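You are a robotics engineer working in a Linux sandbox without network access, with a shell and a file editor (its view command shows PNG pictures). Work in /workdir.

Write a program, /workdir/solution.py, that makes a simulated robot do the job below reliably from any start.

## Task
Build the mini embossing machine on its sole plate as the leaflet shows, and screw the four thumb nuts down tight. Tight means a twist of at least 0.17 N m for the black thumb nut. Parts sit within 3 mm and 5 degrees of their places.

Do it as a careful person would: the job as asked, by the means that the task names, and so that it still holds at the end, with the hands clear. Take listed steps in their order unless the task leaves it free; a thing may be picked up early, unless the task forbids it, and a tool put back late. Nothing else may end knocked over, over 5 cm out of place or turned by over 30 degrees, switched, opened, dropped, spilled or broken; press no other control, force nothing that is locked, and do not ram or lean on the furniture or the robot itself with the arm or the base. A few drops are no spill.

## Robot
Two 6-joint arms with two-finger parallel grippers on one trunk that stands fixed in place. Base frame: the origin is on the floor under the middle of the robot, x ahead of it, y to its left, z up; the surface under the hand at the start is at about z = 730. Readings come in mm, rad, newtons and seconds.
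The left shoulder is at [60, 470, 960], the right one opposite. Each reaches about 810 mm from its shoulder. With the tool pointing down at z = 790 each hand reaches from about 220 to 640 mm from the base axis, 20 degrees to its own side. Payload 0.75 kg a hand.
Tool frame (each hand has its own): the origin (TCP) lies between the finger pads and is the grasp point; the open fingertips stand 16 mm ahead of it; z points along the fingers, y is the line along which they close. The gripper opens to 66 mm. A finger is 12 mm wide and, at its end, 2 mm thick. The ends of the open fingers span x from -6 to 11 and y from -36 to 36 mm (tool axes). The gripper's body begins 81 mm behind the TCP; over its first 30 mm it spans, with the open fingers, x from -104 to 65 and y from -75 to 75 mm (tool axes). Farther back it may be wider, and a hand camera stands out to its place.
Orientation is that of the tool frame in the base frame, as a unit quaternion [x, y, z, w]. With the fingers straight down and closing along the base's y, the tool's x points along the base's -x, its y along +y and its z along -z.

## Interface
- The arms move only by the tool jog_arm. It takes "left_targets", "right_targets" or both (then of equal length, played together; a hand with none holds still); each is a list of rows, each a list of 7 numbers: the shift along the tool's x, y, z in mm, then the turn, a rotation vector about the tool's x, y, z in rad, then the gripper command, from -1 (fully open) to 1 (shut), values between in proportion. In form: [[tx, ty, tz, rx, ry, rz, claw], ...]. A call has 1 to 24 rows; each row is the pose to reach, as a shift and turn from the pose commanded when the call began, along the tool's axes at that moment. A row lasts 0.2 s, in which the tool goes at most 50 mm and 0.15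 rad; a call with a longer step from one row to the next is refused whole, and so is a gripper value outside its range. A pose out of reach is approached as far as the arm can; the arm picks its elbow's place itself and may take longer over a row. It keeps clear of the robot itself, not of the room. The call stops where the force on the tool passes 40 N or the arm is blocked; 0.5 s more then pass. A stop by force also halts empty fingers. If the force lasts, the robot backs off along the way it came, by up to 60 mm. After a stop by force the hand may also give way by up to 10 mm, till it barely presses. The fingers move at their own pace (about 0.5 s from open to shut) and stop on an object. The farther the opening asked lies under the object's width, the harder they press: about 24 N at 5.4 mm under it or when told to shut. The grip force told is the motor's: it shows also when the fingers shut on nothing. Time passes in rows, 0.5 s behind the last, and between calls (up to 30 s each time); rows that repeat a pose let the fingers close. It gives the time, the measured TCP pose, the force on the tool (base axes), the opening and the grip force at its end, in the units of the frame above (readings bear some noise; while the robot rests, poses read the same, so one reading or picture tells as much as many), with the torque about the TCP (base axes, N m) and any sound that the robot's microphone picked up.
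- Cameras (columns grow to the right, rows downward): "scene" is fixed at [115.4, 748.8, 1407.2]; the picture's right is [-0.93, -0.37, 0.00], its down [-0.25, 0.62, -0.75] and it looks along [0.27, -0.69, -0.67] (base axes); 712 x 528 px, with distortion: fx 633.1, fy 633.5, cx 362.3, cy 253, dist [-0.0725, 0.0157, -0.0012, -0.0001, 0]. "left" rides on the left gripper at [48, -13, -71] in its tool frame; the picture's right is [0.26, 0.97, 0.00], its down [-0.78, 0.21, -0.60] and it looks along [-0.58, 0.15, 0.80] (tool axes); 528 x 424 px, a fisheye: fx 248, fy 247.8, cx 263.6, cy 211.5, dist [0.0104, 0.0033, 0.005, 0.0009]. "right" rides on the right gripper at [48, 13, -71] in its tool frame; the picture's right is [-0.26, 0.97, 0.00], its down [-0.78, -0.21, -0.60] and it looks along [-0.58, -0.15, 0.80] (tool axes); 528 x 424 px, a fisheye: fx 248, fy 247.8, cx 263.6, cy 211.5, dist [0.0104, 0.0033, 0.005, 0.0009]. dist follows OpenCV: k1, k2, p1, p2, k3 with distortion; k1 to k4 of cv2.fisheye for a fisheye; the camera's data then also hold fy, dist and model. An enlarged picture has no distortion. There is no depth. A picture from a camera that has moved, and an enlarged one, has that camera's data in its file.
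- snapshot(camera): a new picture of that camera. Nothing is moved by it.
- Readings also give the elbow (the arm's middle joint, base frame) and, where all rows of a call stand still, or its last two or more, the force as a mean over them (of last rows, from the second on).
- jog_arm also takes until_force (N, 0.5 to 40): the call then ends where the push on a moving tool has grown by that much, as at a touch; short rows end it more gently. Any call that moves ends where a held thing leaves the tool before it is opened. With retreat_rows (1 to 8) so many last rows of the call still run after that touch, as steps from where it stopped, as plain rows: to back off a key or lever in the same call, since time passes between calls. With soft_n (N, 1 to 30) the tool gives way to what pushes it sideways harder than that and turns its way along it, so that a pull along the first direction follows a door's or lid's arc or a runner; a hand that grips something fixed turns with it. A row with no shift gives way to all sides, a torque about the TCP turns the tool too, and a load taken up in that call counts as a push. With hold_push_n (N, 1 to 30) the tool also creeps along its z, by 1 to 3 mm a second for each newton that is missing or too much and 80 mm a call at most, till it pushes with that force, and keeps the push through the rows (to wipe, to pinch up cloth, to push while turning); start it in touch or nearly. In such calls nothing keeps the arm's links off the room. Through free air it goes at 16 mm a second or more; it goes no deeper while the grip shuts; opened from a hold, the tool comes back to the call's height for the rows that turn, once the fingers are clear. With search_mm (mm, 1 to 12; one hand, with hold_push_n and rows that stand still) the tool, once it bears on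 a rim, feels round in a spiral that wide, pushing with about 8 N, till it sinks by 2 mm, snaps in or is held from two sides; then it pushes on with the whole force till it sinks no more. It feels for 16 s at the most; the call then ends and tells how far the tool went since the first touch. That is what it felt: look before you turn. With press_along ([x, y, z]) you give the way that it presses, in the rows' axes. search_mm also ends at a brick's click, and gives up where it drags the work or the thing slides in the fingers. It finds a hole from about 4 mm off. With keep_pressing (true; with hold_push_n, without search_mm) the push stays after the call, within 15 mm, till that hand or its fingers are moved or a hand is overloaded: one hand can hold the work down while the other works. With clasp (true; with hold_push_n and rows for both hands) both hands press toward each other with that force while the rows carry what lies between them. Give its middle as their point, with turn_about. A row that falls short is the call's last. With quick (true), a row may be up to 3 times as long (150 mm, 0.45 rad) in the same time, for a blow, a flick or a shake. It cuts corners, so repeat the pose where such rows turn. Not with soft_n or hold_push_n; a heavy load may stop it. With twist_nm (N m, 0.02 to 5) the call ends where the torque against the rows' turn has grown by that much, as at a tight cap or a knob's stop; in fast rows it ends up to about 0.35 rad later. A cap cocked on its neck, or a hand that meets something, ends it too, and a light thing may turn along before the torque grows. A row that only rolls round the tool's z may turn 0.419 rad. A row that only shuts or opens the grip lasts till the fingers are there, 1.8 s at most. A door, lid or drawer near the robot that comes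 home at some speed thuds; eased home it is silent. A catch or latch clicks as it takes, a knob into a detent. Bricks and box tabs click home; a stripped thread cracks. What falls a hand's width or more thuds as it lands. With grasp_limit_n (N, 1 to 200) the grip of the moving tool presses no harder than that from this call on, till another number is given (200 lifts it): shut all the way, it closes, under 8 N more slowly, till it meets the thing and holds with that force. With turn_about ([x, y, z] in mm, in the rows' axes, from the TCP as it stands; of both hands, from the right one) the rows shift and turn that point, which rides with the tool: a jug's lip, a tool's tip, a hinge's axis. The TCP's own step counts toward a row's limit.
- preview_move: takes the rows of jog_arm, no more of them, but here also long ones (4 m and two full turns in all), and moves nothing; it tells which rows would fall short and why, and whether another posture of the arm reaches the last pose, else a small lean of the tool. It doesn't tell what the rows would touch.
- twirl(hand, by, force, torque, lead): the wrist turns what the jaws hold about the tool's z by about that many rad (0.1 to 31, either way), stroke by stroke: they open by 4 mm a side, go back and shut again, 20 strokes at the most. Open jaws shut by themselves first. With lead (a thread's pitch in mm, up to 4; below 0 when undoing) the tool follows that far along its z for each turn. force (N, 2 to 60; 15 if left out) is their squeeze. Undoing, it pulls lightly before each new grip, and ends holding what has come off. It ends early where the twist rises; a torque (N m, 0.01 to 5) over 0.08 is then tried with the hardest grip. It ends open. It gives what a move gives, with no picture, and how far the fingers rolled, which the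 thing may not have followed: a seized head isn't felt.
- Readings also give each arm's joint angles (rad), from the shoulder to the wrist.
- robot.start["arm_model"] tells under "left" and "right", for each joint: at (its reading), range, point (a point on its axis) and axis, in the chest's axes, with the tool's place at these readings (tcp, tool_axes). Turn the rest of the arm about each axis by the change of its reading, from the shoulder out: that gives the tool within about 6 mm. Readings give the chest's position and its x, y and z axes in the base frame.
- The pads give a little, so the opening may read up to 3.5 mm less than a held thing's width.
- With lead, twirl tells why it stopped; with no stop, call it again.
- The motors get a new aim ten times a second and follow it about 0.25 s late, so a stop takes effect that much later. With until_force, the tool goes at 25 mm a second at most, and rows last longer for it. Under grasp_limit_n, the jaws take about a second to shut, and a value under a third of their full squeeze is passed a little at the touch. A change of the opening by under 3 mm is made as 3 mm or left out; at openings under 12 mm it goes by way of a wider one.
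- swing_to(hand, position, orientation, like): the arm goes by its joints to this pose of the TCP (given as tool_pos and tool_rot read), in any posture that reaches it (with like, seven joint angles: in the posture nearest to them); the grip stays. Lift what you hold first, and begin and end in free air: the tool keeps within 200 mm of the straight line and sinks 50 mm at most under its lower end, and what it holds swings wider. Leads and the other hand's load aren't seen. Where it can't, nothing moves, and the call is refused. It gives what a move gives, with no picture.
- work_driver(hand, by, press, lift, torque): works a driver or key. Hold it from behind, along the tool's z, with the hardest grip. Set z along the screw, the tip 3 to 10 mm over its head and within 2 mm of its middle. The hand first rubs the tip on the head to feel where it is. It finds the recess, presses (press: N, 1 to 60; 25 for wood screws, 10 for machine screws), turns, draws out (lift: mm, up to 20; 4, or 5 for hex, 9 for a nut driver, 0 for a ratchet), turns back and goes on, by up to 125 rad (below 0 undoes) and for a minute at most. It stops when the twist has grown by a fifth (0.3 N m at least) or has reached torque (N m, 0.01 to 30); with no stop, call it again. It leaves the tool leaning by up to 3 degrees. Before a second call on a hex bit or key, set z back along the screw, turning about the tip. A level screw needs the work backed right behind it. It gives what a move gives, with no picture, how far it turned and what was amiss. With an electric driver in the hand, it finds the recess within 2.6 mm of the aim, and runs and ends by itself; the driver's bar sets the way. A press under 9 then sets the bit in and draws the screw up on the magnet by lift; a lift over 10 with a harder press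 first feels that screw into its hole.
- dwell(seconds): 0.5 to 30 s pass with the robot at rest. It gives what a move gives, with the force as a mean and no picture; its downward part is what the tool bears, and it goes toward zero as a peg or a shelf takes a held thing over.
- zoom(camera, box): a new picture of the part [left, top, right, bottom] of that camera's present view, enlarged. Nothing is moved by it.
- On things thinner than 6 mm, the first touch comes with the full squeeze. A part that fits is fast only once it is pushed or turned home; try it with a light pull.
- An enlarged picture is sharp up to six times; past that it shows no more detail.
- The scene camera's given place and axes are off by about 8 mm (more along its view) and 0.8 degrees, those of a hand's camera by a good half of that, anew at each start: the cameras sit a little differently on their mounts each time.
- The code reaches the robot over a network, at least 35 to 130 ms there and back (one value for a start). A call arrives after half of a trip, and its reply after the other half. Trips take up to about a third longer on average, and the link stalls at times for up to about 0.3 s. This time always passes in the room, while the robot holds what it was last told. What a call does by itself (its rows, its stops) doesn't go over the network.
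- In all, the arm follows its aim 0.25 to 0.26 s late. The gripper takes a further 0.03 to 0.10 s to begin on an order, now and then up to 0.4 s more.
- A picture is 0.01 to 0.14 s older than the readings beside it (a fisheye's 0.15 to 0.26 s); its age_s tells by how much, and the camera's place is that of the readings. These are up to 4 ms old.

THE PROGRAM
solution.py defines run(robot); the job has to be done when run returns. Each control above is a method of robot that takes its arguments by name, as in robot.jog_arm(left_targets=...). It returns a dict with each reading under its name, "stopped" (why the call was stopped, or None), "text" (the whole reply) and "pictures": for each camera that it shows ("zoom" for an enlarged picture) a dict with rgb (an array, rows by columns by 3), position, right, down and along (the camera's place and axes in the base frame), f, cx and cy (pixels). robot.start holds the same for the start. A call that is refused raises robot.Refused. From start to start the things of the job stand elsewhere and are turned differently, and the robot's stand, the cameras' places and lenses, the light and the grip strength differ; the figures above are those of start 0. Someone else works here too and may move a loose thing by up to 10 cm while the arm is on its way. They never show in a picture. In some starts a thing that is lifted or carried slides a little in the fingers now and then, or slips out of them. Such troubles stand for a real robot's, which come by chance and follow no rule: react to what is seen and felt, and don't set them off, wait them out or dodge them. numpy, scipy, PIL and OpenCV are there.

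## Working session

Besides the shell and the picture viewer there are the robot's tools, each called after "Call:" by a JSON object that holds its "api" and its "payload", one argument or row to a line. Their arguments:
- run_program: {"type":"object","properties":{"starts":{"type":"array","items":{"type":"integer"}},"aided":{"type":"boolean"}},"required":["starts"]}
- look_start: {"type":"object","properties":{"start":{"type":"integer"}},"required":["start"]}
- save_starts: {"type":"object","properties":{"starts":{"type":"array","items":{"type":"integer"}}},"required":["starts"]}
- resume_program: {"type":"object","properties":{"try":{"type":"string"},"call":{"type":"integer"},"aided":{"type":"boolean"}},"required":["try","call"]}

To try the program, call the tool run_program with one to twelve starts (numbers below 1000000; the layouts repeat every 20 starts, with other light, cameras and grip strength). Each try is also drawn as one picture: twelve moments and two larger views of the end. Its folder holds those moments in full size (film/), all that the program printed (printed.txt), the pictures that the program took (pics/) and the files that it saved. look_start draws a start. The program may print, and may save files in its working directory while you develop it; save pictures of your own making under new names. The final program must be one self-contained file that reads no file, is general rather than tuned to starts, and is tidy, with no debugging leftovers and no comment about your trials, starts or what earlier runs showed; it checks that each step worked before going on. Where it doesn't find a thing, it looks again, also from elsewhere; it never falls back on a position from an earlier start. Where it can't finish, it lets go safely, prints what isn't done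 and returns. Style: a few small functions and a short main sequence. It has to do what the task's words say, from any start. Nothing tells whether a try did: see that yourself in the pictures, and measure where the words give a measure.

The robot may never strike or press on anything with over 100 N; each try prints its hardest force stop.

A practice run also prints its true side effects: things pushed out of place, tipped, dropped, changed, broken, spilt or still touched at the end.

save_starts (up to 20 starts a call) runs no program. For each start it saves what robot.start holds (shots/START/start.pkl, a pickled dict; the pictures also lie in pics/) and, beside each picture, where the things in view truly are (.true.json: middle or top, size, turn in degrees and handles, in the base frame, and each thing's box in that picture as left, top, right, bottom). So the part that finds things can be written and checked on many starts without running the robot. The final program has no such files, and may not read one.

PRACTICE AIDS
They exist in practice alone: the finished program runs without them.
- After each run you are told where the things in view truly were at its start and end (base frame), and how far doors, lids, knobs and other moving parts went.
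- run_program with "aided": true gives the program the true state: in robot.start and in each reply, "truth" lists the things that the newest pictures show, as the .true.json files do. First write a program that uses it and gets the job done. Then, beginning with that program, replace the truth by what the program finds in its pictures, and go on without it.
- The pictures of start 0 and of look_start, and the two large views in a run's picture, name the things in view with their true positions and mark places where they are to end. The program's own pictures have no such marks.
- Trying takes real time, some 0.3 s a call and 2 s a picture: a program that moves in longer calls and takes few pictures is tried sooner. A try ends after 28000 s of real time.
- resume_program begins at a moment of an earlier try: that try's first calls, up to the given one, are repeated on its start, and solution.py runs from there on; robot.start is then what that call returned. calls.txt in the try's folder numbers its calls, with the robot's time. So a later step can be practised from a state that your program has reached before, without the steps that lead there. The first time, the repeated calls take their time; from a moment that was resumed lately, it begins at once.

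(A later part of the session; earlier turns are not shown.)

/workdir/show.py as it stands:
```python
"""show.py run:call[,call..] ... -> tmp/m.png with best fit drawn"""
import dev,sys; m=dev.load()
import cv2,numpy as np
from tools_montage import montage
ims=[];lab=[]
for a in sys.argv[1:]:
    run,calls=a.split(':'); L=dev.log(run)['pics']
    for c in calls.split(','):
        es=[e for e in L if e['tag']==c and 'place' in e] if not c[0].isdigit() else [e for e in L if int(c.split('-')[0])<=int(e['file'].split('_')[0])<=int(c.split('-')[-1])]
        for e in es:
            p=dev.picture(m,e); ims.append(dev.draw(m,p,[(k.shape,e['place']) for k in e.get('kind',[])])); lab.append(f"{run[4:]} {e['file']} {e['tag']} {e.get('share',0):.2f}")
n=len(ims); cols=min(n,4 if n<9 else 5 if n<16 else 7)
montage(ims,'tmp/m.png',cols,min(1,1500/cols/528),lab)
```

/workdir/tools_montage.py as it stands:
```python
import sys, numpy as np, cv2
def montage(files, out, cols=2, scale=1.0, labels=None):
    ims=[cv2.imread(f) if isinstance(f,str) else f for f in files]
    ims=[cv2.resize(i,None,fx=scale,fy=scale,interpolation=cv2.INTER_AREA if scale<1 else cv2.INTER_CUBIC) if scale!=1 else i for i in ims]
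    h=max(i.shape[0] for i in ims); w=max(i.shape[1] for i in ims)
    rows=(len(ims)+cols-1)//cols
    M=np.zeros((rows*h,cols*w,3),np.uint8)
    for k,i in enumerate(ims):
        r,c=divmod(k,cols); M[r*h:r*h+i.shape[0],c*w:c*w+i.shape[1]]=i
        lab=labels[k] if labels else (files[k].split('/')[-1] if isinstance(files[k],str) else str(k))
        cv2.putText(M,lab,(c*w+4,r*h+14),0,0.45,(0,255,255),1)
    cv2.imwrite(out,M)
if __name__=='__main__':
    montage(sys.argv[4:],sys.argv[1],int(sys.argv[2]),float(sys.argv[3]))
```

```bash
cd /workdir && export OPENBLAS_NUM_THREADS=1; r(){ echo == $1; awk -F'[][ ]' -v a=$2 -v b=$3 '$2>=a && $2<=b' runs/027_start$1/log.txt | grep -v checkpoint | cut -c1-170 | sed 's/   jog//; s/ M \[[^]]*\]//'; }; r 66 321 338; r 77 416 432; r 68 405 424; r 69 240 252;  r 69 436 446; r 63 452 468
```

```text
== 66
[321 t=409]  l 1 tip [126.6 129.8  36.6] lean 38 w 13.3 F [-12.6   3.4   2.9] 
[322 t=410]  l 6 tip [125.1 130.9  80.2] lean 37 w 13.3 F [-0.8 -0.1 -8.1] 
[323 t=410]  held [-3.   0.4 -0.4 -0.1 -0.2 -1. ] share 0.83
[323 t=410] PUT (array([  0., -46.,  72.]), 'lean', 38, 'seat')
[324 t=416]  l 23 tip [ 52.6  50.7 187. ] lean 19 w 13.3 F [-17.9  16.8  -6. ] 
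[325 t=420]  l 18 tip [  1.9 -44.6 172.5] lean 38 w 13.3 F [-12.3  23.   -2.4] 
[326 t=422]  l 3 tip [  9.7 -48.9 145.6] lean 41 w 13.3 F [  3.5 -11.5  19.4] 
[328 t=422]  held [ 0.2  0.  -0.8  0.6 -3.3  0.4] share 0.81
[329 t=423]  l 4 tip [ 10.5 -49.5 141.2] lean 44 w 13.3 F [  9.3 -16.4  27.3] 
[330 t=424]  l 3 tip [ 10.6 -48.8 138.3] lean 44 w 13.1 F [ 2.3 -1.3 30. ] 
[331 t=426]  l 3 tip [  9.8 -48.3 131.8] lean 43 w 13.3 F [-1.9 12.2 32.8] 
[332 t=427]  l 2 tip [  4.9 -45.7 112.6] lean 42 w 13.1 F [ 4.5  1.9 31.8] 
[333 t=428]  l 2 tip [  4.5 -46.  111.7] lean 41 w 13.1 F [-9.1 24.1 29.7] 
[334 t=429]  l 2 tip [ -5.3 -44.   67. ] lean 38 w 9.7 F [ 19.5 -22.7  12.2] 
[335 t=430]  l 3 tip [ -4.7 -44.3  37.2] lean 39 w 9.4 F [ 8.3 -8.7 14.8] 
[336 t=431]  l 3 tip [ -5.1 -44.2  37.5] lean 39 w 9.4 F [ 12.5 -14.   -0.3] 
[336 t=431]  lower True [ -7.4   1.4 -27.7]
[336 t=431]  insert True [-7.4 -1.4 27.9  1.2 -2.1  0.6]
[337 t=432]  l 1 tip [-15.8 -57.3  48.6] lean 40 w 63.7 F [  5.4 -17.3   7.8] 
[338 t=438]  l 23 tip [41.5 74.1 99.4] lean 13 w 66.0 F [ 19.1 -17.9  -2. ] 
== 77
[416 t=498]  l 6 tip [ 87.8 109.5  79.2] lean 37 w 13.2 F [-2.4  0.2 -9. ] 
[417 t=498]  held [0.3 0.7 0.2 0.8 0.3 0.2] share 0.85
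[417 t=498] PUT (array([  0., -46.,  72.]), 'lean', 37, 'seat')
[418 t=503]  l 23 tip [ 30.5  39.  189.5] lean 22 w 13.2 F [-10.9  10.7  -3.2] 
[419 t=507]  l 19 tip [ -0.9 -44.6 171.2] lean 38 w 13.2 F [-15.9  26.7  -4.3] 
[420 t=508]  l 3 tip [  8.4 -49.7 145.5] lean 41 w 13.5 F [  7.1 -16.4  22. ] 
[422 t=508]  held [ 0.2  0.1 -0.4 -0.8 -3.  -0.8] share 0.76
[423 t=510]  l 4 tip [  8.2 -50.3 144.2] lean 44 w 13.5 F [-1.5  1.4 24.3] 
[424 t=511]  l 3 tip [  6.5 -49.3 136.5] lean 43 w 13.2 F [-4.3 10.1 27.4] 
[425 t=512]  l 3 tip [  4.4 -49.  127.9] lean 42 w 13.5 F [ 6.8 -9.6 33.3] 
[426 t=513]  l 2 tip [-11.5 -43.6  71.8] lean 38 w 6.0 F [ 13.7 -26.1   9.6] 
[427 t=514]  l 3 tip [-13.3 -43.9  66.6] lean 37 w 5.0 F [-2.1 -1.4 -1.8] 
[428 t=516]  l 3 tip [-13.1 -42.2  69.1] lean 37 w 5.0 F [ -0.1 -10.3 -11. ] 
[429 t=517]  l 4 tip [ -8.3 -45.5  65. ] lean 40 w 5.0 F [-6.8 -5.4  6.7] 
[430 t=518]  l 2 tip [ -8.3 -46.4  63.8] lean 40 w 5.0 F [-19.3  15.8   7. ] 
[430 t=518]  lower True [-8.2 -1.3 -1.3]
[430 t=518]  insert True [-8.3  1.4  1.4  0.7 -0.5  0.4]
[431 t=519]  l 1 tip [  9.6 -33.4  62.9] lean 41 w 66.0 F [-10.3  15.4   3. ] 
[432 t=524]  l 23 tip [ 29.6  52.5 149.5] lean 20 w 66.0 F [ 19.5 -17.3   1. ] 
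== 68
[405 t=538]  l 23 tip [ -6.8  83.1 186.6] lean 22 w 13.2 F [-13.   24.4  -5.2] 
[406 t=540]  l 5 tip [  0.4  47.  172.4] lean 30 w 13.2 F [-6.9 16.1 -1.3] 
[407 t=541]  l 3 tip [  4.5  41.8 144.2] lean 32 w 13.4 F [  4.5 -16.7  24.7] 
[409 t=541]  held [ 0.2 -0.2 -1.5 -0.   1.8 -0.4] share 0.68
[410 t=542]  l 4 tip [  5.1  42.  130.9] lean 34 w 13.4 F [ 1.9 -3.9 21.3] 
[411 t=544]  l 3 tip [  4.8  42.3 125.1] lean 33 w 13.6 F [  6.1 -10.8  25.1] 
[412 t=545]  l 2 tip [  4.3  43.1 123.5] lean 33 w 13.2 F [ 2.5 -5.1 26.4] 
[413 t=546]  l 2 tip [-4.5 53.2 73.6] lean 29 w 8.8 F [  6.  -11.4   6.4] 
[414 t=547]  l 3 tip [-4.5 52.9 73.2] lean 29 w 8.8 F [ 5.4 -3.3 -4.8] 
[415 t=548]  l 3 tip [-4.7 50.  83.1] lean 30 w 8.6 F [ 10.8 -20.9  -8.6] 
[416 t=549]  l 4 tip [-4.4 47.4 73.4] lean 31 w 8.6 F [ 3.3 -6.6  4.3] 
[417 t=550]  l 3 tip [-4.2 47.1 62.9] lean 31 w 8.6 F [-7.9 14.4  3.1] 
[418 t=552]  l 2 tip [-2.5 46.  61.7] lean 31 w 8.6 F [-2.3 -3.6  3.8] 
[418 t=552]  lower True [-2.4 -0.7 -2.5]
[418 t=552]  insert True [ 2.4 -0.7  2.5  0.   0.2 -0.2]
[419 t=553]  l 1 tip [-3.  46.  61.8] lean 31 w 66.0 F [-4.1  7.5 -0.1] 
[420 t=558]  l 23 tip [-77.4 208.7 146.7] lean 21 w 66.0 F [ 13.9 -16.3  -2.6] 
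[421 t=560]  l 5 tip [-91.5 221.9 146.6] lean 30 w 66.0 F [-1.1  0.5  2.3] 
[422 t=561]  l 4 tip [-90.5 220.5  88. ] lean 30 w 66.0 F [ 3.2 -3.   4.9] 
[423 t=563]  l 4 tip [-91.8 220.4  77.1] lean 30 w 66.0 F [0.7 0.6 4. ] 
[424 t=564]  l 5 tip [-91.7 219.6  58.5] lean 30 w 66.0 F [ 3.2 -3.3  4.3] 
== 69
[240 t=302]  l 1 tip [-56.2   0.4  26.9] lean 23 w 64.1 F [-5.5  8.7  0.1] 
[241 t=304]  l 5 tip [-56.1   1.   63.4] lean 23 w 64.1 F [ 2.2 -4.1 -6.3] 
[242 t=304]  l 1 tip [-55.9   0.8  63.8] lean 23 w 64.1 F [ 1.8 -4.2 -7.5] 
[244 t=304]  inspect [ 0.4 -0.9 -0.1 -0.1 -0.5  0.2] share 0.91
[244 t=304] PICK feed bed [-116.  326.   15.] share 0.86 tilt 0 ('left', 'lean', 0, 'w', 56.0, 'open', 66.0, 'cost', 16.5, 'stop', 'skew', 0)
[245 t=312]  l 23 tip [-117.   324.6  145.9] lean 1 w 64.1 F [13.2 -5.5 -1.6] 
[246 t=313]  l 4 tip [-116.5  324.3   80.2] lean 1 w 64.1 F [ 3.8 -0.8  5.8] 
[248 t=313]  confirm [-0.5  0.7  0.2 -0.  -0.   0.1] share 0.90
[249 t=315]  l 3 tip [-115.6  323.7   55.7] lean 0 w 64.1 F [-1.5  2.5  3.8] 
[250 t=316]  l 2 tip [-116.8  323.8   54.8] lean 0 w 64.1 F [ 2.7 -0.9  5.3] 
[251 t=317]  l 2 tip [-118.8  325.9   53.7] lean 1 w 64.1 F [-6.5  1.7  2.1] 
[252 t=319]  l 5 tip [-115.5  325.5   29.8] lean 0 w 64.1 F [ 2.6 -0.3  5.7] 
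== 69
[437 t=565]  inspect [ 0.6 -0.8 -0.1 -3.1 -1.3 -0.8] share 0.86
[437 t=565] PICK hood [-100. -175.   20.] share 0.92 tilt 0 ('right', 'lean', 38, 'w', 12.0, 'open', 22.0, 'cost', 2.8, 'seat', 'skew', 0)
[438 t=569]  l 13 tip [-63.  343.8 236.3] lean 10 w 66.1 F [13.7 -4.1  0.3] 
[439 t=571]  r 7 tip [-100.  -181.5  150.5] lean 38 w 66.1 F [ 1.1 -0.1  5.5] 
[440 t=572]  r 4 tip [ -96.9 -179.    76.3] lean 38 w 66.1 F [ 1.  -0.6  4. ] 
[442 t=572]  confirm [ 0.4 -1.   0.9 -0.2 -0.   0.2] share 0.94
[443 t=575]  r 3 tip [ -98.5 -179.4   50.6] lean 38 w 22.3 F [ 0.2 -1.   4.8] 
[444 t=576]  r 2 tip [-100.4 -179.8   49.2] lean 38 w 22.3 F [ 4.2  1.3 -0.3] 
[445 t=577]  r 5 tip [-100.9 -174.2   28.7] lean 38 w 22.3 F [-8.1 -4.9  5.8] 
[446 t=578]  r 2 tip [-100.8 -174.5   27.8] lean 38 w 22.3 F [-8.9 -4.5  5.5] 
== 63
[452 t=610]  l 2 tip [-12.9  46.4 130.2] lean 29 w 12.8 F [ 10.9 -18.2  -3. ] 
[453 t=611]  l 2 tip [-13.6  46.3 130.1] lean 29 w 12.8 F [ 11.3 -20.2  -2.7] 
[454 t=612]  l 2 tip [-12.   47.8 132. ] lean 29 w 12.8 F [ 13.9 -22.6  -1.5] 
[455 t=613]  l 2 tip [-12.4  47.  133.3] lean 29 w 12.8 F [ 10.  -16.6  -3. ] 
[456 t=614]  l 4 tip [-14.3  46.9 124.5] lean 29 w 12.8 F [-2.1  3.4  3.8] 
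[457 t=616]  l 6 tip [-13.5  46.3 106.8] lean 29 w 12.8 F [ 2.5 -3.7  4.5] 
[458 t=618]  l 5 tip [-13.   45.6  92.4] lean 30 w 12.8 F [ 3.5 -7.9  6.3] 
[459 t=619]  l 2 tip [-12.9  45.3  92.5] lean 29 w 12.8 F [-11.6  18.3   3.3] 
[459 t=619]  lower True [-0.1 -1.   1.7]
[459 t=619]  insert True [ 0.1 -0.9  1.8 -0.  -0.3  0.1]
[460 t=620]  l 1 tip [-13.8  45.3  89. ] lean 29 w 18.7 F [-10.2  16.2   0.9] 
[461 t=622]  l 6 tip [-20.5  46.5 134.5] lean 29 w 18.7 F [ 0.4  1.2 -7.1] 
[462 t=623]  l 1 tip [-21.   45.6 135.8] lean 29 w 65.5 F [ 4.9 -8.9 -4.3] 
[464 t=623]  inspect [ 0.6 -0.5  0.   0.5 -2.6  0.5] share 0.88
[464 t=623] PICK orange bearing block [-87. 191.  12.] share 0.90 tilt 0 ('left', 'lean', 8, 'w', 14.0, 'open', 32.0, 'cost', 6.3, 'stop', 'skew', 0)
[465 t=627]  l 6 tip [-85.5 190.7 147.5] lean 8 w 65.5 F [ 10.3 -12.9  -1. ] 
[466 t=629]  l 4 tip [-88.  188.5  65.3] lean 8 w 65.5 F [ 2.2 -1.   4.6] 
[468 t=629]  confirm [ 1.9 -1.1  0.2 -0.  -0.9  0.2] share 0.89
```

```bash
cd /workdir && export OPENBLAS_NUM_THREADS=1; r(){ echo == $1; awk -F'[][ ]' -v a=$2 -v b=$3 '$2>=a && $2<=b' runs/027_start$1/log.txt | grep -v checkpoint | cut -c1-170 | sed 's/   jog//; s/ M \[[^]]*\]//'; }; r 69 253 262;  r 69 447 458; r 63 469 492; r 63 598 630;
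```

```text
== 69
[253 t=320]  l 2 tip [-116.9  325.1   28.6] lean 0 w 64.1 F [ 6.4 -2.4  0.7] 
[254 t=321]  l 1 tip [-117.1  325.1   28.5] lean 0 w 55.1 F [ 4.1 -2.   0.7] 
[255 t=323]  l 6 tip [-117.5  326.1   76.8] lean 1 w 0.0 F [-1.1  0.9 -0.5] stopped in row 6 (left hand): the held thing left the tool; the co
[256 t=324]  l 1 tip [-117.8  325.6   76.8] lean 1 w 66.1 F [ 0.4 -0.2  0.6] 
[256 t=324] SAY Trying again: the feed bed slipped out of the fingers.
[256 t=324] scan [-116.  325.] feed bed
[257 t=327]  l 8 tip [-110.3  317.5  166.5] lean 24 w 66.1 F [-12.7   6.6  -2.1] 
[260 t=327] PICK feed bed [-117.  324.   15.] share 0.90 tilt 0 ('left', 'lean', 45, 'w', 56.0, 'open', 66.0, 'cost', 14.1, 'seat', 'skew', 0)
[261 t=335]  l 22 tip [-116.8  243.9  176.6] lean 48 w 66.1 F [10.6 -2.9 -3.2] 
[262 t=337]  l 8 tip [-118.5  323.9  147.7] lean 46 w 66.1 F [11.6 -2.7 -2.6] 
== 69
[447 t=580]  r 1 tip [ -99.3 -173.9   28.2] lean 38 w 11.0 F [-3.7 -1.8  4.5] 
[448 t=581]  r 6 tip [-102.4 -176.2   73.1] lean 37 w 11.0 F [ 0.1  1.  -8.2] 
[449 t=581]  held [-0.4 -0.8  0.4 -0.2 -0.   0.3] share 0.91
[449 t=581] PUT (array([ 0.,  0., 96.]), 'lean', 37, 'seat')
[450 t=584]  r 9 tip [ -73.5 -140.6  160.4] lean 37 w 0.0 F [-0.7 -0.1 -1.3] stopped in row 4 (right hand): the held thing left the tool; the 
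[451 t=585]  r 1 tip [ -73.9 -140.1  160.6] lean 37 w 66.1 F [7.4 2.6 1.4] 
[451 t=585] SAY Trying again: the hood slipped out of the fingers.
[451 t=585] scan [ -73. -149.] hood
[452 t=588]  r 11 tip [ -68.  -153.7  177.8] lean 24 w 66.1 F [-18.9 -10.2  -3.4] 
[454 t=588] PICK hood [-101. -177.   20.] share 0.93 tilt 0 ('right', 'lean', 37, 'w', 12.0, 'open', 22.0, 'cost', 3.5, 'seat', 'skew', 0)
[455 t=592]  r 17 tip [ -99.5 -181.5  149.4] lean 38 w 66.1 F [14.   5.2 -3.1] 
[456 t=594]  r 4 tip [ -99.6 -181.9   80.4] lean 38 w 66.1 F [2.9 1.2 4.6] 
[458 t=594]  confirm [ 0.7 -0.2  0.  -0.   0.   0. ] share 0.93
== 63
[469 t=631]  l 3 tip [-86.1 188.9  38.9] lean 8 w 31.7 F [ 2.4 -1.7  5.1] 
[470 t=632]  l 5 tip [-82.8 188.4  15.2] lean 9 w 31.7 F [-1.5  0.6  4.9] 
[471 t=633]  l 2 tip [-84.4 189.6  13.1] lean 8 w 31.7 F [-2.2  3.1  2.9] 
[472 t=634]  l 1 tip [-85.5 190.4  12.3] lean 8 w 13.3 F [-5.6  7.8  3.9] 
[473 t=637]  l 6 tip [-86.4 190.1  60.3] lean 8 w 0.0 F [-2.2  2.3 -1.1] stopped in row 5 (left hand): the held thing left the tool; the comma
[474 t=638]  l 1 tip [-86.1 190.   60.4] lean 8 w 65.9 F [-1.7  1.2  0.3] 
[474 t=638] SAY Trying again: the orange bearing block slipped out of the fingers.
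[474 t=638] scan [-90. 190.] orange bearing block
[475 t=642]  l 16 tip [-91.1 179.4 175.3] lean 24 w 65.9 F [-14.5  18.8  -3.2] 
[477 t=642] PICK orange bearing block [-85. 190.  12.] share 0.88 tilt 0 ('left', 'lean', 8, 'w', 14.0, 'open', 32.0, 'cost', 6.3, 'stop', 'skew', 0)
[478 t=647]  l 12 tip [-81.9 190.5 144.7] lean 8 w 65.9 F [ 13.5 -13.1  -0.2] 
[479 t=649]  l 4 tip [-84.1 189.5  64.2] lean 7 w 65.9 F [ 2.1 -1.9  4.4] 
[481 t=649] SAY Trying again: the orange bearing block is not where it was seen.
[481 t=649] PICK orange bearing block [-85. 190.  12.] share 1.00 tilt 180 ('left', 'lean', 45, 'w', 14.0, 'open', 32.0, 'cost', 14.3, 'stop', 'skew', 0)
[482 t=654]  l 11 tip [-92.5 190.8 147.5] lean 45 w 65.9 F [ 1.6 -2.1  4.4] 
[483 t=655]  l 4 tip [-92.7 187.3  59.5] lean 45 w 65.9 F [ 0.5 -2.4  3.8] 
[485 t=655] SAY Trying again: the orange bearing block is not where it was seen.
[485 t=655] PICK orange bearing block [-86. 190.  12.] share 1.00 tilt 0 ('left', 'lean', 15, 'w', 14.0, 'open', 32.0, 'cost', 6.7, 'stop', 'skew', 0)
[486 t=660]  l 8 tip [-88.7 193.  142.9] lean 15 w 65.9 F [-9.4 10.5 -1. ] 
[487 t=661]  l 4 tip [-88.3 189.6  61.2] lean 15 w 65.9 F [ 2.1 -2.3  4.8] 
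[489 t=661]  confirm [ 0.2 -0.4  0.1 -0.  -0.  -0.1] share 0.87
[490 t=663]  l 3 tip [-86.7 189.2  36.9] lean 15 w 31.9 F [ 1.2 -3.7  5.4] 
[491 t=664]  l 2 tip [-88.8 192.7  35.1] lean 15 w 31.9 F [ 1.2 -0.9  3.4] 
[492 t=665]  l 2 tip [-88.2 191.3  35. ] lean 15 w 31.9 F [ 7.8 -8.7 -6.4] 
== 63
[598 t=824]  r 4 tip [-140.3  -56.2   65.3] lean 23 w 65.5 F [ 0.6 -1.   3.7] 
[600 t=824]  confirm [-0.1 -2.1  0.3  0.1  0.1 -0. ] share 0.82
[601 t=826]  r 3 tip [-140.1  -57.4   38.6] lean 23 w 40.7 F [2.4 1.9 5. ] 
[602 t=827]  r 2 tip [-141.6  -58.8   36.3] lean 23 w 40.7 F [2.9 2.3 4.3] 
[603 t=828]  r 6 tip [-144.4  -57.    11.1] lean 23 w 40.7 F [-7.8 -9.6  5. ] 
[604 t=829]  r 2 tip [-144.5  -56.3   10.8] lean 22 w 40.7 F [-6.9 -8.8  4. ] 
[605 t=831]  r 1 tip [-144.1  -56.5   10.7] lean 22 w 22.3 F [-5.3 -6.4  4.8] 
[606 t=832]  r 6 tip [-146.4  -56.8   58.5] lean 22 w 22.3 F [-0.5 -1.4 -8.9] 
[607 t=832]  held [ 0.3  0.3 -0.3 -0.1 -0.9 -0. ] share 0.80
[607 t=832] PUT (array([ 28., -46., 109.]), 'lean', 69, 'seat')
[608 t=838]  r 21 tip [ 27.7 -44.4 203.3] lean 68 w 22.3 F [-8.2 -8.4  2.6] 
[609 t=839]  r 4 tip [ 28.1 -45.3 140.9] lean 69 w 22.3 F [3.1 3.  5.3] 
[611 t=839]  held [-0.  -0.   0.1 -0.   0.2 -0. ] share 0.81
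[612 t=840]  r 2 tip [ 28.1 -45.5 133.1] lean 68 w 22.3 F [-8.5 -7.8  5.8] 
[613 t=841]  r 2 tip [ 28.4 -45.5 131.5] lean 68 w 22.3 F [-8.4 -7.5  5.2] 
[614 t=842]  r 2 tip [ 28.9 -45.3 131.6] lean 68 w 22.3 F [-5.5 -4.3  5.5] 
[615 t=843]  r 2 tip [ 29.1 -45.7 130.8] lean 68 w 22.3 F [-4.7 -5.4  5.5] 
[616 t=844]  r 3 tip [ 29.4 -46.2 123.1] lean 69 w 22.3 F [-7.5 -7.4  7.5] 
[617 t=846]  r 11 tip [ 24.8 -36.7 136.3] lean 71 w 22.1 F [-7.6  0.8  5.5] stopped in row 7 (right hand): the force on the tool passed its li
[617 t=846]  THREAD True [ 24.4 -38.7 119.9]
[617 t=846]  insert True [ -0.5  -8.1  10.9   6.6   0.1 -34.5]
[618 t=848]  r 1 tip [ 24.7 -34.8 138.1] lean 71 w 27.9 F [-7.7 -4.4  4.5] 
[619 t=849]  r 5 tip [ 26.8 -36.2 181.9] lean 71 w 29.2 F [ 4.4 10.1 -7.1] 
[620 t=850]  r 1 tip [ 26.9 -36.2 182.2] lean 71 w 66.1 F [ 3.3  7.1 -6.4] 
[623 t=853]  r 9 tip [ 22.1 -48.4 221.9] lean 22 w 66.1 F [-8.3 -8.6 -3.3] 
[626 t=858]  r 21 tip [ 22.1 -57.7 214.6] lean 13 w 66.1 F [-8.8 -7.3 -0.5] 
[627 t=862]  r 15 tip [ 30.9 -55.3 227.6] lean 24 w 66.1 F [-19.2 -11.1  -5.8] 
[629 t=862]  inspect [ 5.5 -1.7  9.3  3.6 -3.8  0.6] share 0.85
[629 t=862] SAY Trying again: the thumb nut does not sit in its place.
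[629 t=862] PICK thumb nut [ -86. -399.   -6.] share 0.71 tilt 0 ('right', 'lean', 30, 'w', 23.0, 'open', 41.0, 'cost', 2.0, 'seat', 'skew', 0)
[630 t=867]  r 21 tip [ -66.  -392.2  149.4] lean 31 w 66.1 F [13.  -1.5 -1.7] 
```

```bash
cd /workdir && export OPENBLAS_NUM_THREADS=1; r(){ echo == $1; awk -F'[][ ]' -v a=$2 -v b=$3 '$2>=a && $2<=b' runs/027_start$1/log.txt | grep -v checkpoint | cut -c1-150 | sed 's/   jog//; s/ M \[[^]]*\]//'; }; r 68 888 913; r 68 952 973; r 63 838 860; python3 show.py 027_start63:477-489 027_start68:893-912
```

```text
== 68
[888 t=1186]  r 2 tip [ 29.1 -46.1 133.4] lean 8 w 22.4 F [2.2 1.9 6.2] 
[889 t=1187]  r 2 tip [ 27.7 -45.6 129.7] lean 7 w 22.4 F [-3.  -2.1  3.4] 
[890 t=1188]  r 2 tip [ 27.5 -45.8 129.9] lean 7 w 22.4 F [ 8.1  8.8 -2.7] 
[891 t=1189]  r 2 tip [ 28.3 -45.8 130.1] lean 7 w 22.4 F [ 6.4  6.4 -2.8] 
[892 t=1190]  r 2 tip [ 28.3 -45.9 130.3] lean 7 w 22.4 F [ 6.5  6.6 -3.5] 
[893 t=1191]  r 2 tip [ 28.5 -46.3 130.8] lean 7 w 22.4 F [ 3.2  4.  -5.6] 
[894 t=1192]  r 3 tip [ 29.4 -45.8 126.6] lean 8 w 22.4 F [2.  2.3 9.2] 
[895 t=1194]  r 2 tip [ 29.6 -45.8 126.6] lean 8 w 22.4 F [-9.  -8.8  4.4] 
[896 t=1194]  r 2 tip [ 29.8 -45.2 126.5] lean 8 w 22.4 F [ 5.6  3.3 13.2] 
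[897 t=1195]  r 2 tip [ 30.1 -45.1 126.4] lean 8 w 22.4 F [ 3.5  4.2 14.3] 
[898 t=1196]  r 2 tip [ 30.  -45.  126.4] lean 8 w 22.4 F [ 2.9  0.2 11.7] 
[899 t=1197]  r 2 tip [ 30.1 -45.  126.3] lean 8 w 22.4 F [ 8.4  9.2 17.7] 
[900 t=1198]  r 2 tip [ 30.1 -45.1 126.3] lean 8 w 22.4 F [ 2.6  1.  14.8] 
[901 t=1202]  r 17 tip [ 31.5 -48.5 126.5] lean 8 w 22.4 F [ -8.8 -10.2  11.2] 
[901 t=1202]  THREAD True [ 31.5 -48.3 109.1]
[901 t=1202]  insert True [   3.5   -2.3    0.1   -0.1   -0.3 -119.9]
[902 t=1204]  r 1 tip [ 31.7 -48.7 126.9] lean 8 w 29.5 F [-6.4 -6.3 -2.2] 
[903 t=1206]  r 7 tip [ 28.  -45.1 170. ] lean 9 w 29.5 F [-0.6 -1.6 -7.6]  heard: thud
[904 t=1207]  r 1 tip [ 28.2 -45.  172.8] lean 9 w 66.0 F [-2.4 -4.1 -7.8] 
[907 t=1212]  r 19 tip [ 26.2 -56.4 206.1] lean 24 w 66.0 F [14.2  8.6 -0.4] 
[910 t=1214]  r 7 tip [ 19.3 -54.  210.2] lean 25 w 66.0 F [13.3  9.   1.7] 
[912 t=1214]  inspect [-0.1 -0.5 10.4 -0.3  0.9 -1.3] share 0.21
[912 t=1214] SAY Trying again: the thumb nut does not sit in its place.
[912 t=1214] scan [ 31. -48.] thumb nut
[913 t=1218]  r 14 tip [ 41.2 -54.6 167.1] lean 25 w 66.0 F [-20.4 -11.8  -3.3] 
== 68
[952 t=1264]  r 2 tip [ 28.7 -45.4 131.6] lean 17 w 22.4 F [ 9.8  7.1 -2.3] 
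[953 t=1265]  r 2 tip [ 27.3 -46.3 130.2] lean 17 w 22.4 F [ 7.6  4.9 -1. ] 
[954 t=1266]  r 3 tip [ 26.9 -46.2 126.4] lean 17 w 22.4 F [-3.2 -3.  12.7] 
[955 t=1267]  r 2 tip [ 28.4 -45.  126.6] lean 17 w 22.4 F [-13.6 -11.    8.9] 
[956 t=1268]  r 2 tip [ 28.6 -44.8 126.5] lean 17 w 22.4 F [ 4.3  2.7 16.3] 
[957 t=1269]  r 2 tip [ 28.5 -45.  126.5] lean 17 w 22.4 F [-12.6  -7.8   8.5] 
[958 t=1270]  r 2 tip [ 28.5 -44.9 126.5] lean 17 w 22.4 F [-12.2  -9.5  11.6] 
[959 t=1271]  r 2 tip [ 28.7 -44.9 126.5] lean 17 w 22.4 F [10.6  5.6 20.3] 
[960 t=1272]  r 2 tip [ 28.7 -44.8 126.5] lean 17 w 22.4 F [ 4.6  1.7 21.2] 
[961 t=1275]  r 12 tip [ 32.3 -47.2 126.4] lean 17 w 22.4 F [ 9.8  3.5 10.6] 
[961 t=1275]  THREAD True [ 32.6 -47.5 109.2]
[961 t=1275]  insert True [ -4.3  -2.2   0.2  -1.1   0.4 -84.8]
[962 t=1276]  r 1 tip [ 32.4 -47.5 126.5] lean 17 w 29.5 F [-0.1 -0.8  0.1] 
[963 t=1278]  r 8 tip [ 20.9 -58.3 180.7] lean 15 w 29.5 F [-0.9 -0.7 -7.5] 
[964 t=1280]  r 1 tip [ 21.3 -57.9 181.5] lean 15 w 66.0 F [ 0.   1.1 -7.2] 
[967 t=1284]  r 16 tip [ 35.8 -50.9 205.5] lean 25 w 66.0 F [-22.3 -12.9  -5.5] 
[970 t=1288]  r 20 tip [ 24.2 -33.6 210.4] lean 25 w 66.0 F [16.1 20.6  3.5] 
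[972 t=1288]  inspect [ 1.7  0.3 -0.   1.1  0.1 -0.3] share 0.18
[972 t=1288] SAY Trying again: the thumb nut does not sit in its place.
[972 t=1288] scan [ 32. -47.] thumb nut
[973 t=1292]  r 12 tip [ 20.9 -49.3 168.6] lean 24 w 66.0 F [10.3 11.2 -1.5] 
== 63
[838 t=1264]  r 2 tip [ 35.5 -46.8 140.6] lean 17 w 22.7 F [16.6  9.4 16.1] 
[839 t=1264]  r 2 tip [ 35.6 -47.  140.6] lean 17 w 22.7 F [16.1  7.5 16.8] 
[840 t=1266]  r 2 tip [ 35.6 -46.9 140.5] lean 17 w 22.7 F [13.6  3.5 16.2] 
[841 t=1266]  r 2 tip [ 35.5 -47.  140.5] lean 17 w 22.7 F [22.2 11.1 19.2] 
[842 t=1268]  r 2 tip [ 34.5 -47.6 140.8] lean 17 w 22.7 F [16.8  2.9 17.8] 
[843 t=1268]  r 2 tip [ 34.2 -47.7 140.7] lean 17 w 22.7 F [27.6 12.1 24.3] 
[844 t=1270]  r 5 tip [ 34.  -46.1 138.5] lean 18 w 22.7 F [23.5  8.8 29.6] 
[845 t=1271]  r 4 tip [ 33.8 -45.7 138.3] lean 17 w 22.5 F [  0.1 -15.9  24.3] 
[846 t=1273]  r 6 tip [ 28.4 -46.1 124.2] lean 16 w 20.3 F [5.8 5.2 2.9] stopped in row 6 (right hand): the force on the tool
[847 t=1276]  r 10 tip [ 29.3 -52.1 129. ] lean 16 w 20.2 F [-23.2 -28.7   0.2] 
[847 t=1276]  THREAD True [ 29.1 -52.4 112.6]
[847 t=1276]  insert True [ -0.6  -6.5   3.6  -1.1  -0.3 -64.8]
[848 t=1278]  r 1 tip [ 29.3 -53.2 129.1] lean 16 w 29.2 F [-10.2 -10.9  -2.6]  heard: thud
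[849 t=1280]  r 5 tip [ 22.8 -58.2 167.9] lean 17 w 29.2 F [-0.7 -2.  -7.1] 
[850 t=1281]  r 1 tip [ 23.1 -57.4 170.8] lean 16 w 66.1 F [ 2.9  2.4 -4.6] 
[853 t=1284]  r 11 tip [ 20.5 -47.3 226.3] lean 24 w 66.1 F [15.  15.9  2.9] 
[856 t=1289]  r 21 tip [ 21.8 -57.7 216.6] lean 16 w 66.1 F [-11.8  -9.6  -3.5] 
[857 t=1294]  r 18 tip [ 29.1 -53.6 226.9] lean 24 w 66.1 F [-13.5  -7.2  -3.2] 
[859 t=1294]  inspect [ 0.2  0.4 -0.9 -1.4 -2.3 -1.9] share 0.25
[859 t=1294] SAY Trying again: the thumb nut does not sit in its place.
[859 t=1294] scan [ 29. -52.] thumb nut
[860 t=1296]  r 7 tip [ -9.8 -72.1 180.3] lean 35 w 66.1 F [11.6  9.8 -1.2] 
```

View /workdir/tmp/m.png

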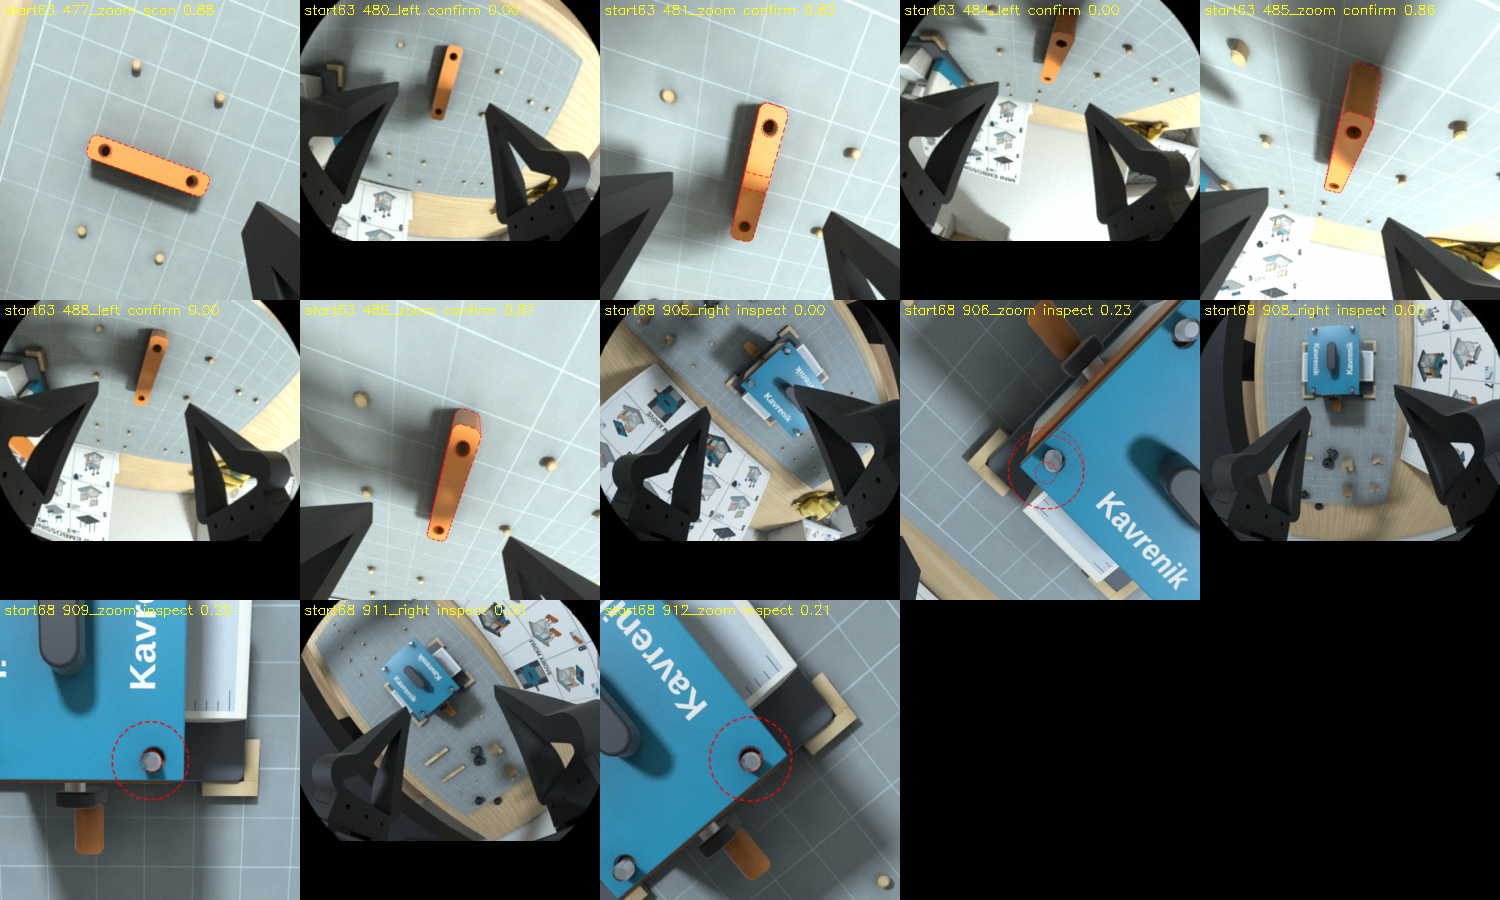

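```bash
cd /workdir && export OPENBLAS_NUM_THREADS=1; p(){ echo == $1; awk -F'[][ ]' -v a=$2 -v b=$3 '$2>=a && $2<=b' runs/027_start$1/log.txt | grep 'PICK\|SAY' | cut -c1-150; }; p 63 210 225; p 73 400 420; p 79 410 430; p 63 1270 1320; p 68 1370 1420; p 79 200 215; python3 show.py 027_start63:219,223,1278 027_start73:409,413 027_start79:420,424,205-210 027_start68:1373-1380
```

```text
== 63
[214 t=257] PICK feed bed [-76. 421.  -2.] share 0.85 tilt 0 ('left', 'lean', 30, 'w', 58.0, 'open', 66.0, 'cost', 4.2, 'seat', 'skew', 0)
[219 t=267] SAY Trying again: the feed bed is not where it was seen.
[223 t=271] PICK feed bed [-76. 420.  -2.] share 0.89 tilt 0 ('left', 'lean', 37, 'w', 58.0, 'open', 66.0, 'cost', 4.9, 'seat', 'skew', 0)
== 73
[404 t=541] PICK orange bearing block [ 96. 281.   7.] share 0.92 tilt 0 ('left', 'lean', 22, 'w', 14.0, 'open', 32.0, 'cost', 2.2, 'seat', 'skew', 0)
[409 t=548] SAY Trying again: the orange bearing block is not where it was seen.
[409 t=548] PICK orange bearing block [ 97. 278.  14.] share 1.00 tilt 2 ('left', 'lean', 20, 'w', 14.0, 'open', 32.0, 'cost', 2.6, 'seat', 'skew', 0)
== 79
[416 t=555] PICK orange bearing block [  1. 197.  12.] share 0.95 tilt 0 ('left', 'lean', 45, 'w', 14.0, 'open', 32.0, 'cost', 4.6, 'seat', 'skew', 0)
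[420 t=560] SAY Trying again: the orange bearing block is not where it was seen.
[423 t=563] PICK orange bearing block [-33. 140.  12.] share 0.89 tilt 0 ('left', 'lean', 45, 'w', 14.0, 'open', 32.0, 'cost', 5.1, 'seat', 'skew', 0)
== 63
[1275 t=2034] PICK thumb nut [ 23. -46. 122.] share 1.00 tilt 5 ('right', 'lean', 17, 'w', 23.0, 'open', 41.0, 'cost', 2.5, 'seat', 'skew', 0)
[1278 t=2036] SAY Trying again: the thumb nut is not where it was seen.
[1289 t=2046] PICK thumb nut [-82. -87.  11.] share 0.77 tilt 90 ('right', 'lean', 7, 'w', 23.0, 'open', 41.0, 'cost', 7.6, 'stop', 'skew', 0)
[1314 t=2088] PICK thumb nut [-145.  -50.   11.] share 1.00 tilt 62 ('right', 'lean', 24, 'w', 23.0, 'open', 41.0, 'cost', 2.2, 'seat', 'skew', 0)
== 68
[1373 t=2044] PICK thumb nut [153. -12.  -6.] share 0.71 tilt 90 None
[1373 t=2044] SAY Trying again: no grasp takes the thumb nut to its seat.
[1385 t=2061] PICK thumb nut [153. -12.  -6.] share 0.75 tilt 90 ('right', 'lean', 21, 'w', 23.0, 'open', 33.0, 'cost', 13.6, 'stop', 'skew', 0)
[1408 t=2100] PICK thumb nut [-145.  -50.   11.] share 1.00 tilt 62 ('right', 'lean', 2, 'w', 23.0, 'open', 41.0, 'cost', 2.7, 'seat', 'skew', 0)
== 79
[205 t=265] PICK plain roller [  95. -249.    5.] share 0.79 tilt 0 None
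[205 t=265] SAY Trying again: no grasp takes the plain roller to its seat.
[210 t=276] PICK plain roller [  91. -250.   22.] share 0.89 tilt 0 ('right', 'lean', 10, 'w', 22.0, 'open', 40.0, 'cost', 3.7, 'seat', 'skew', 0)
```

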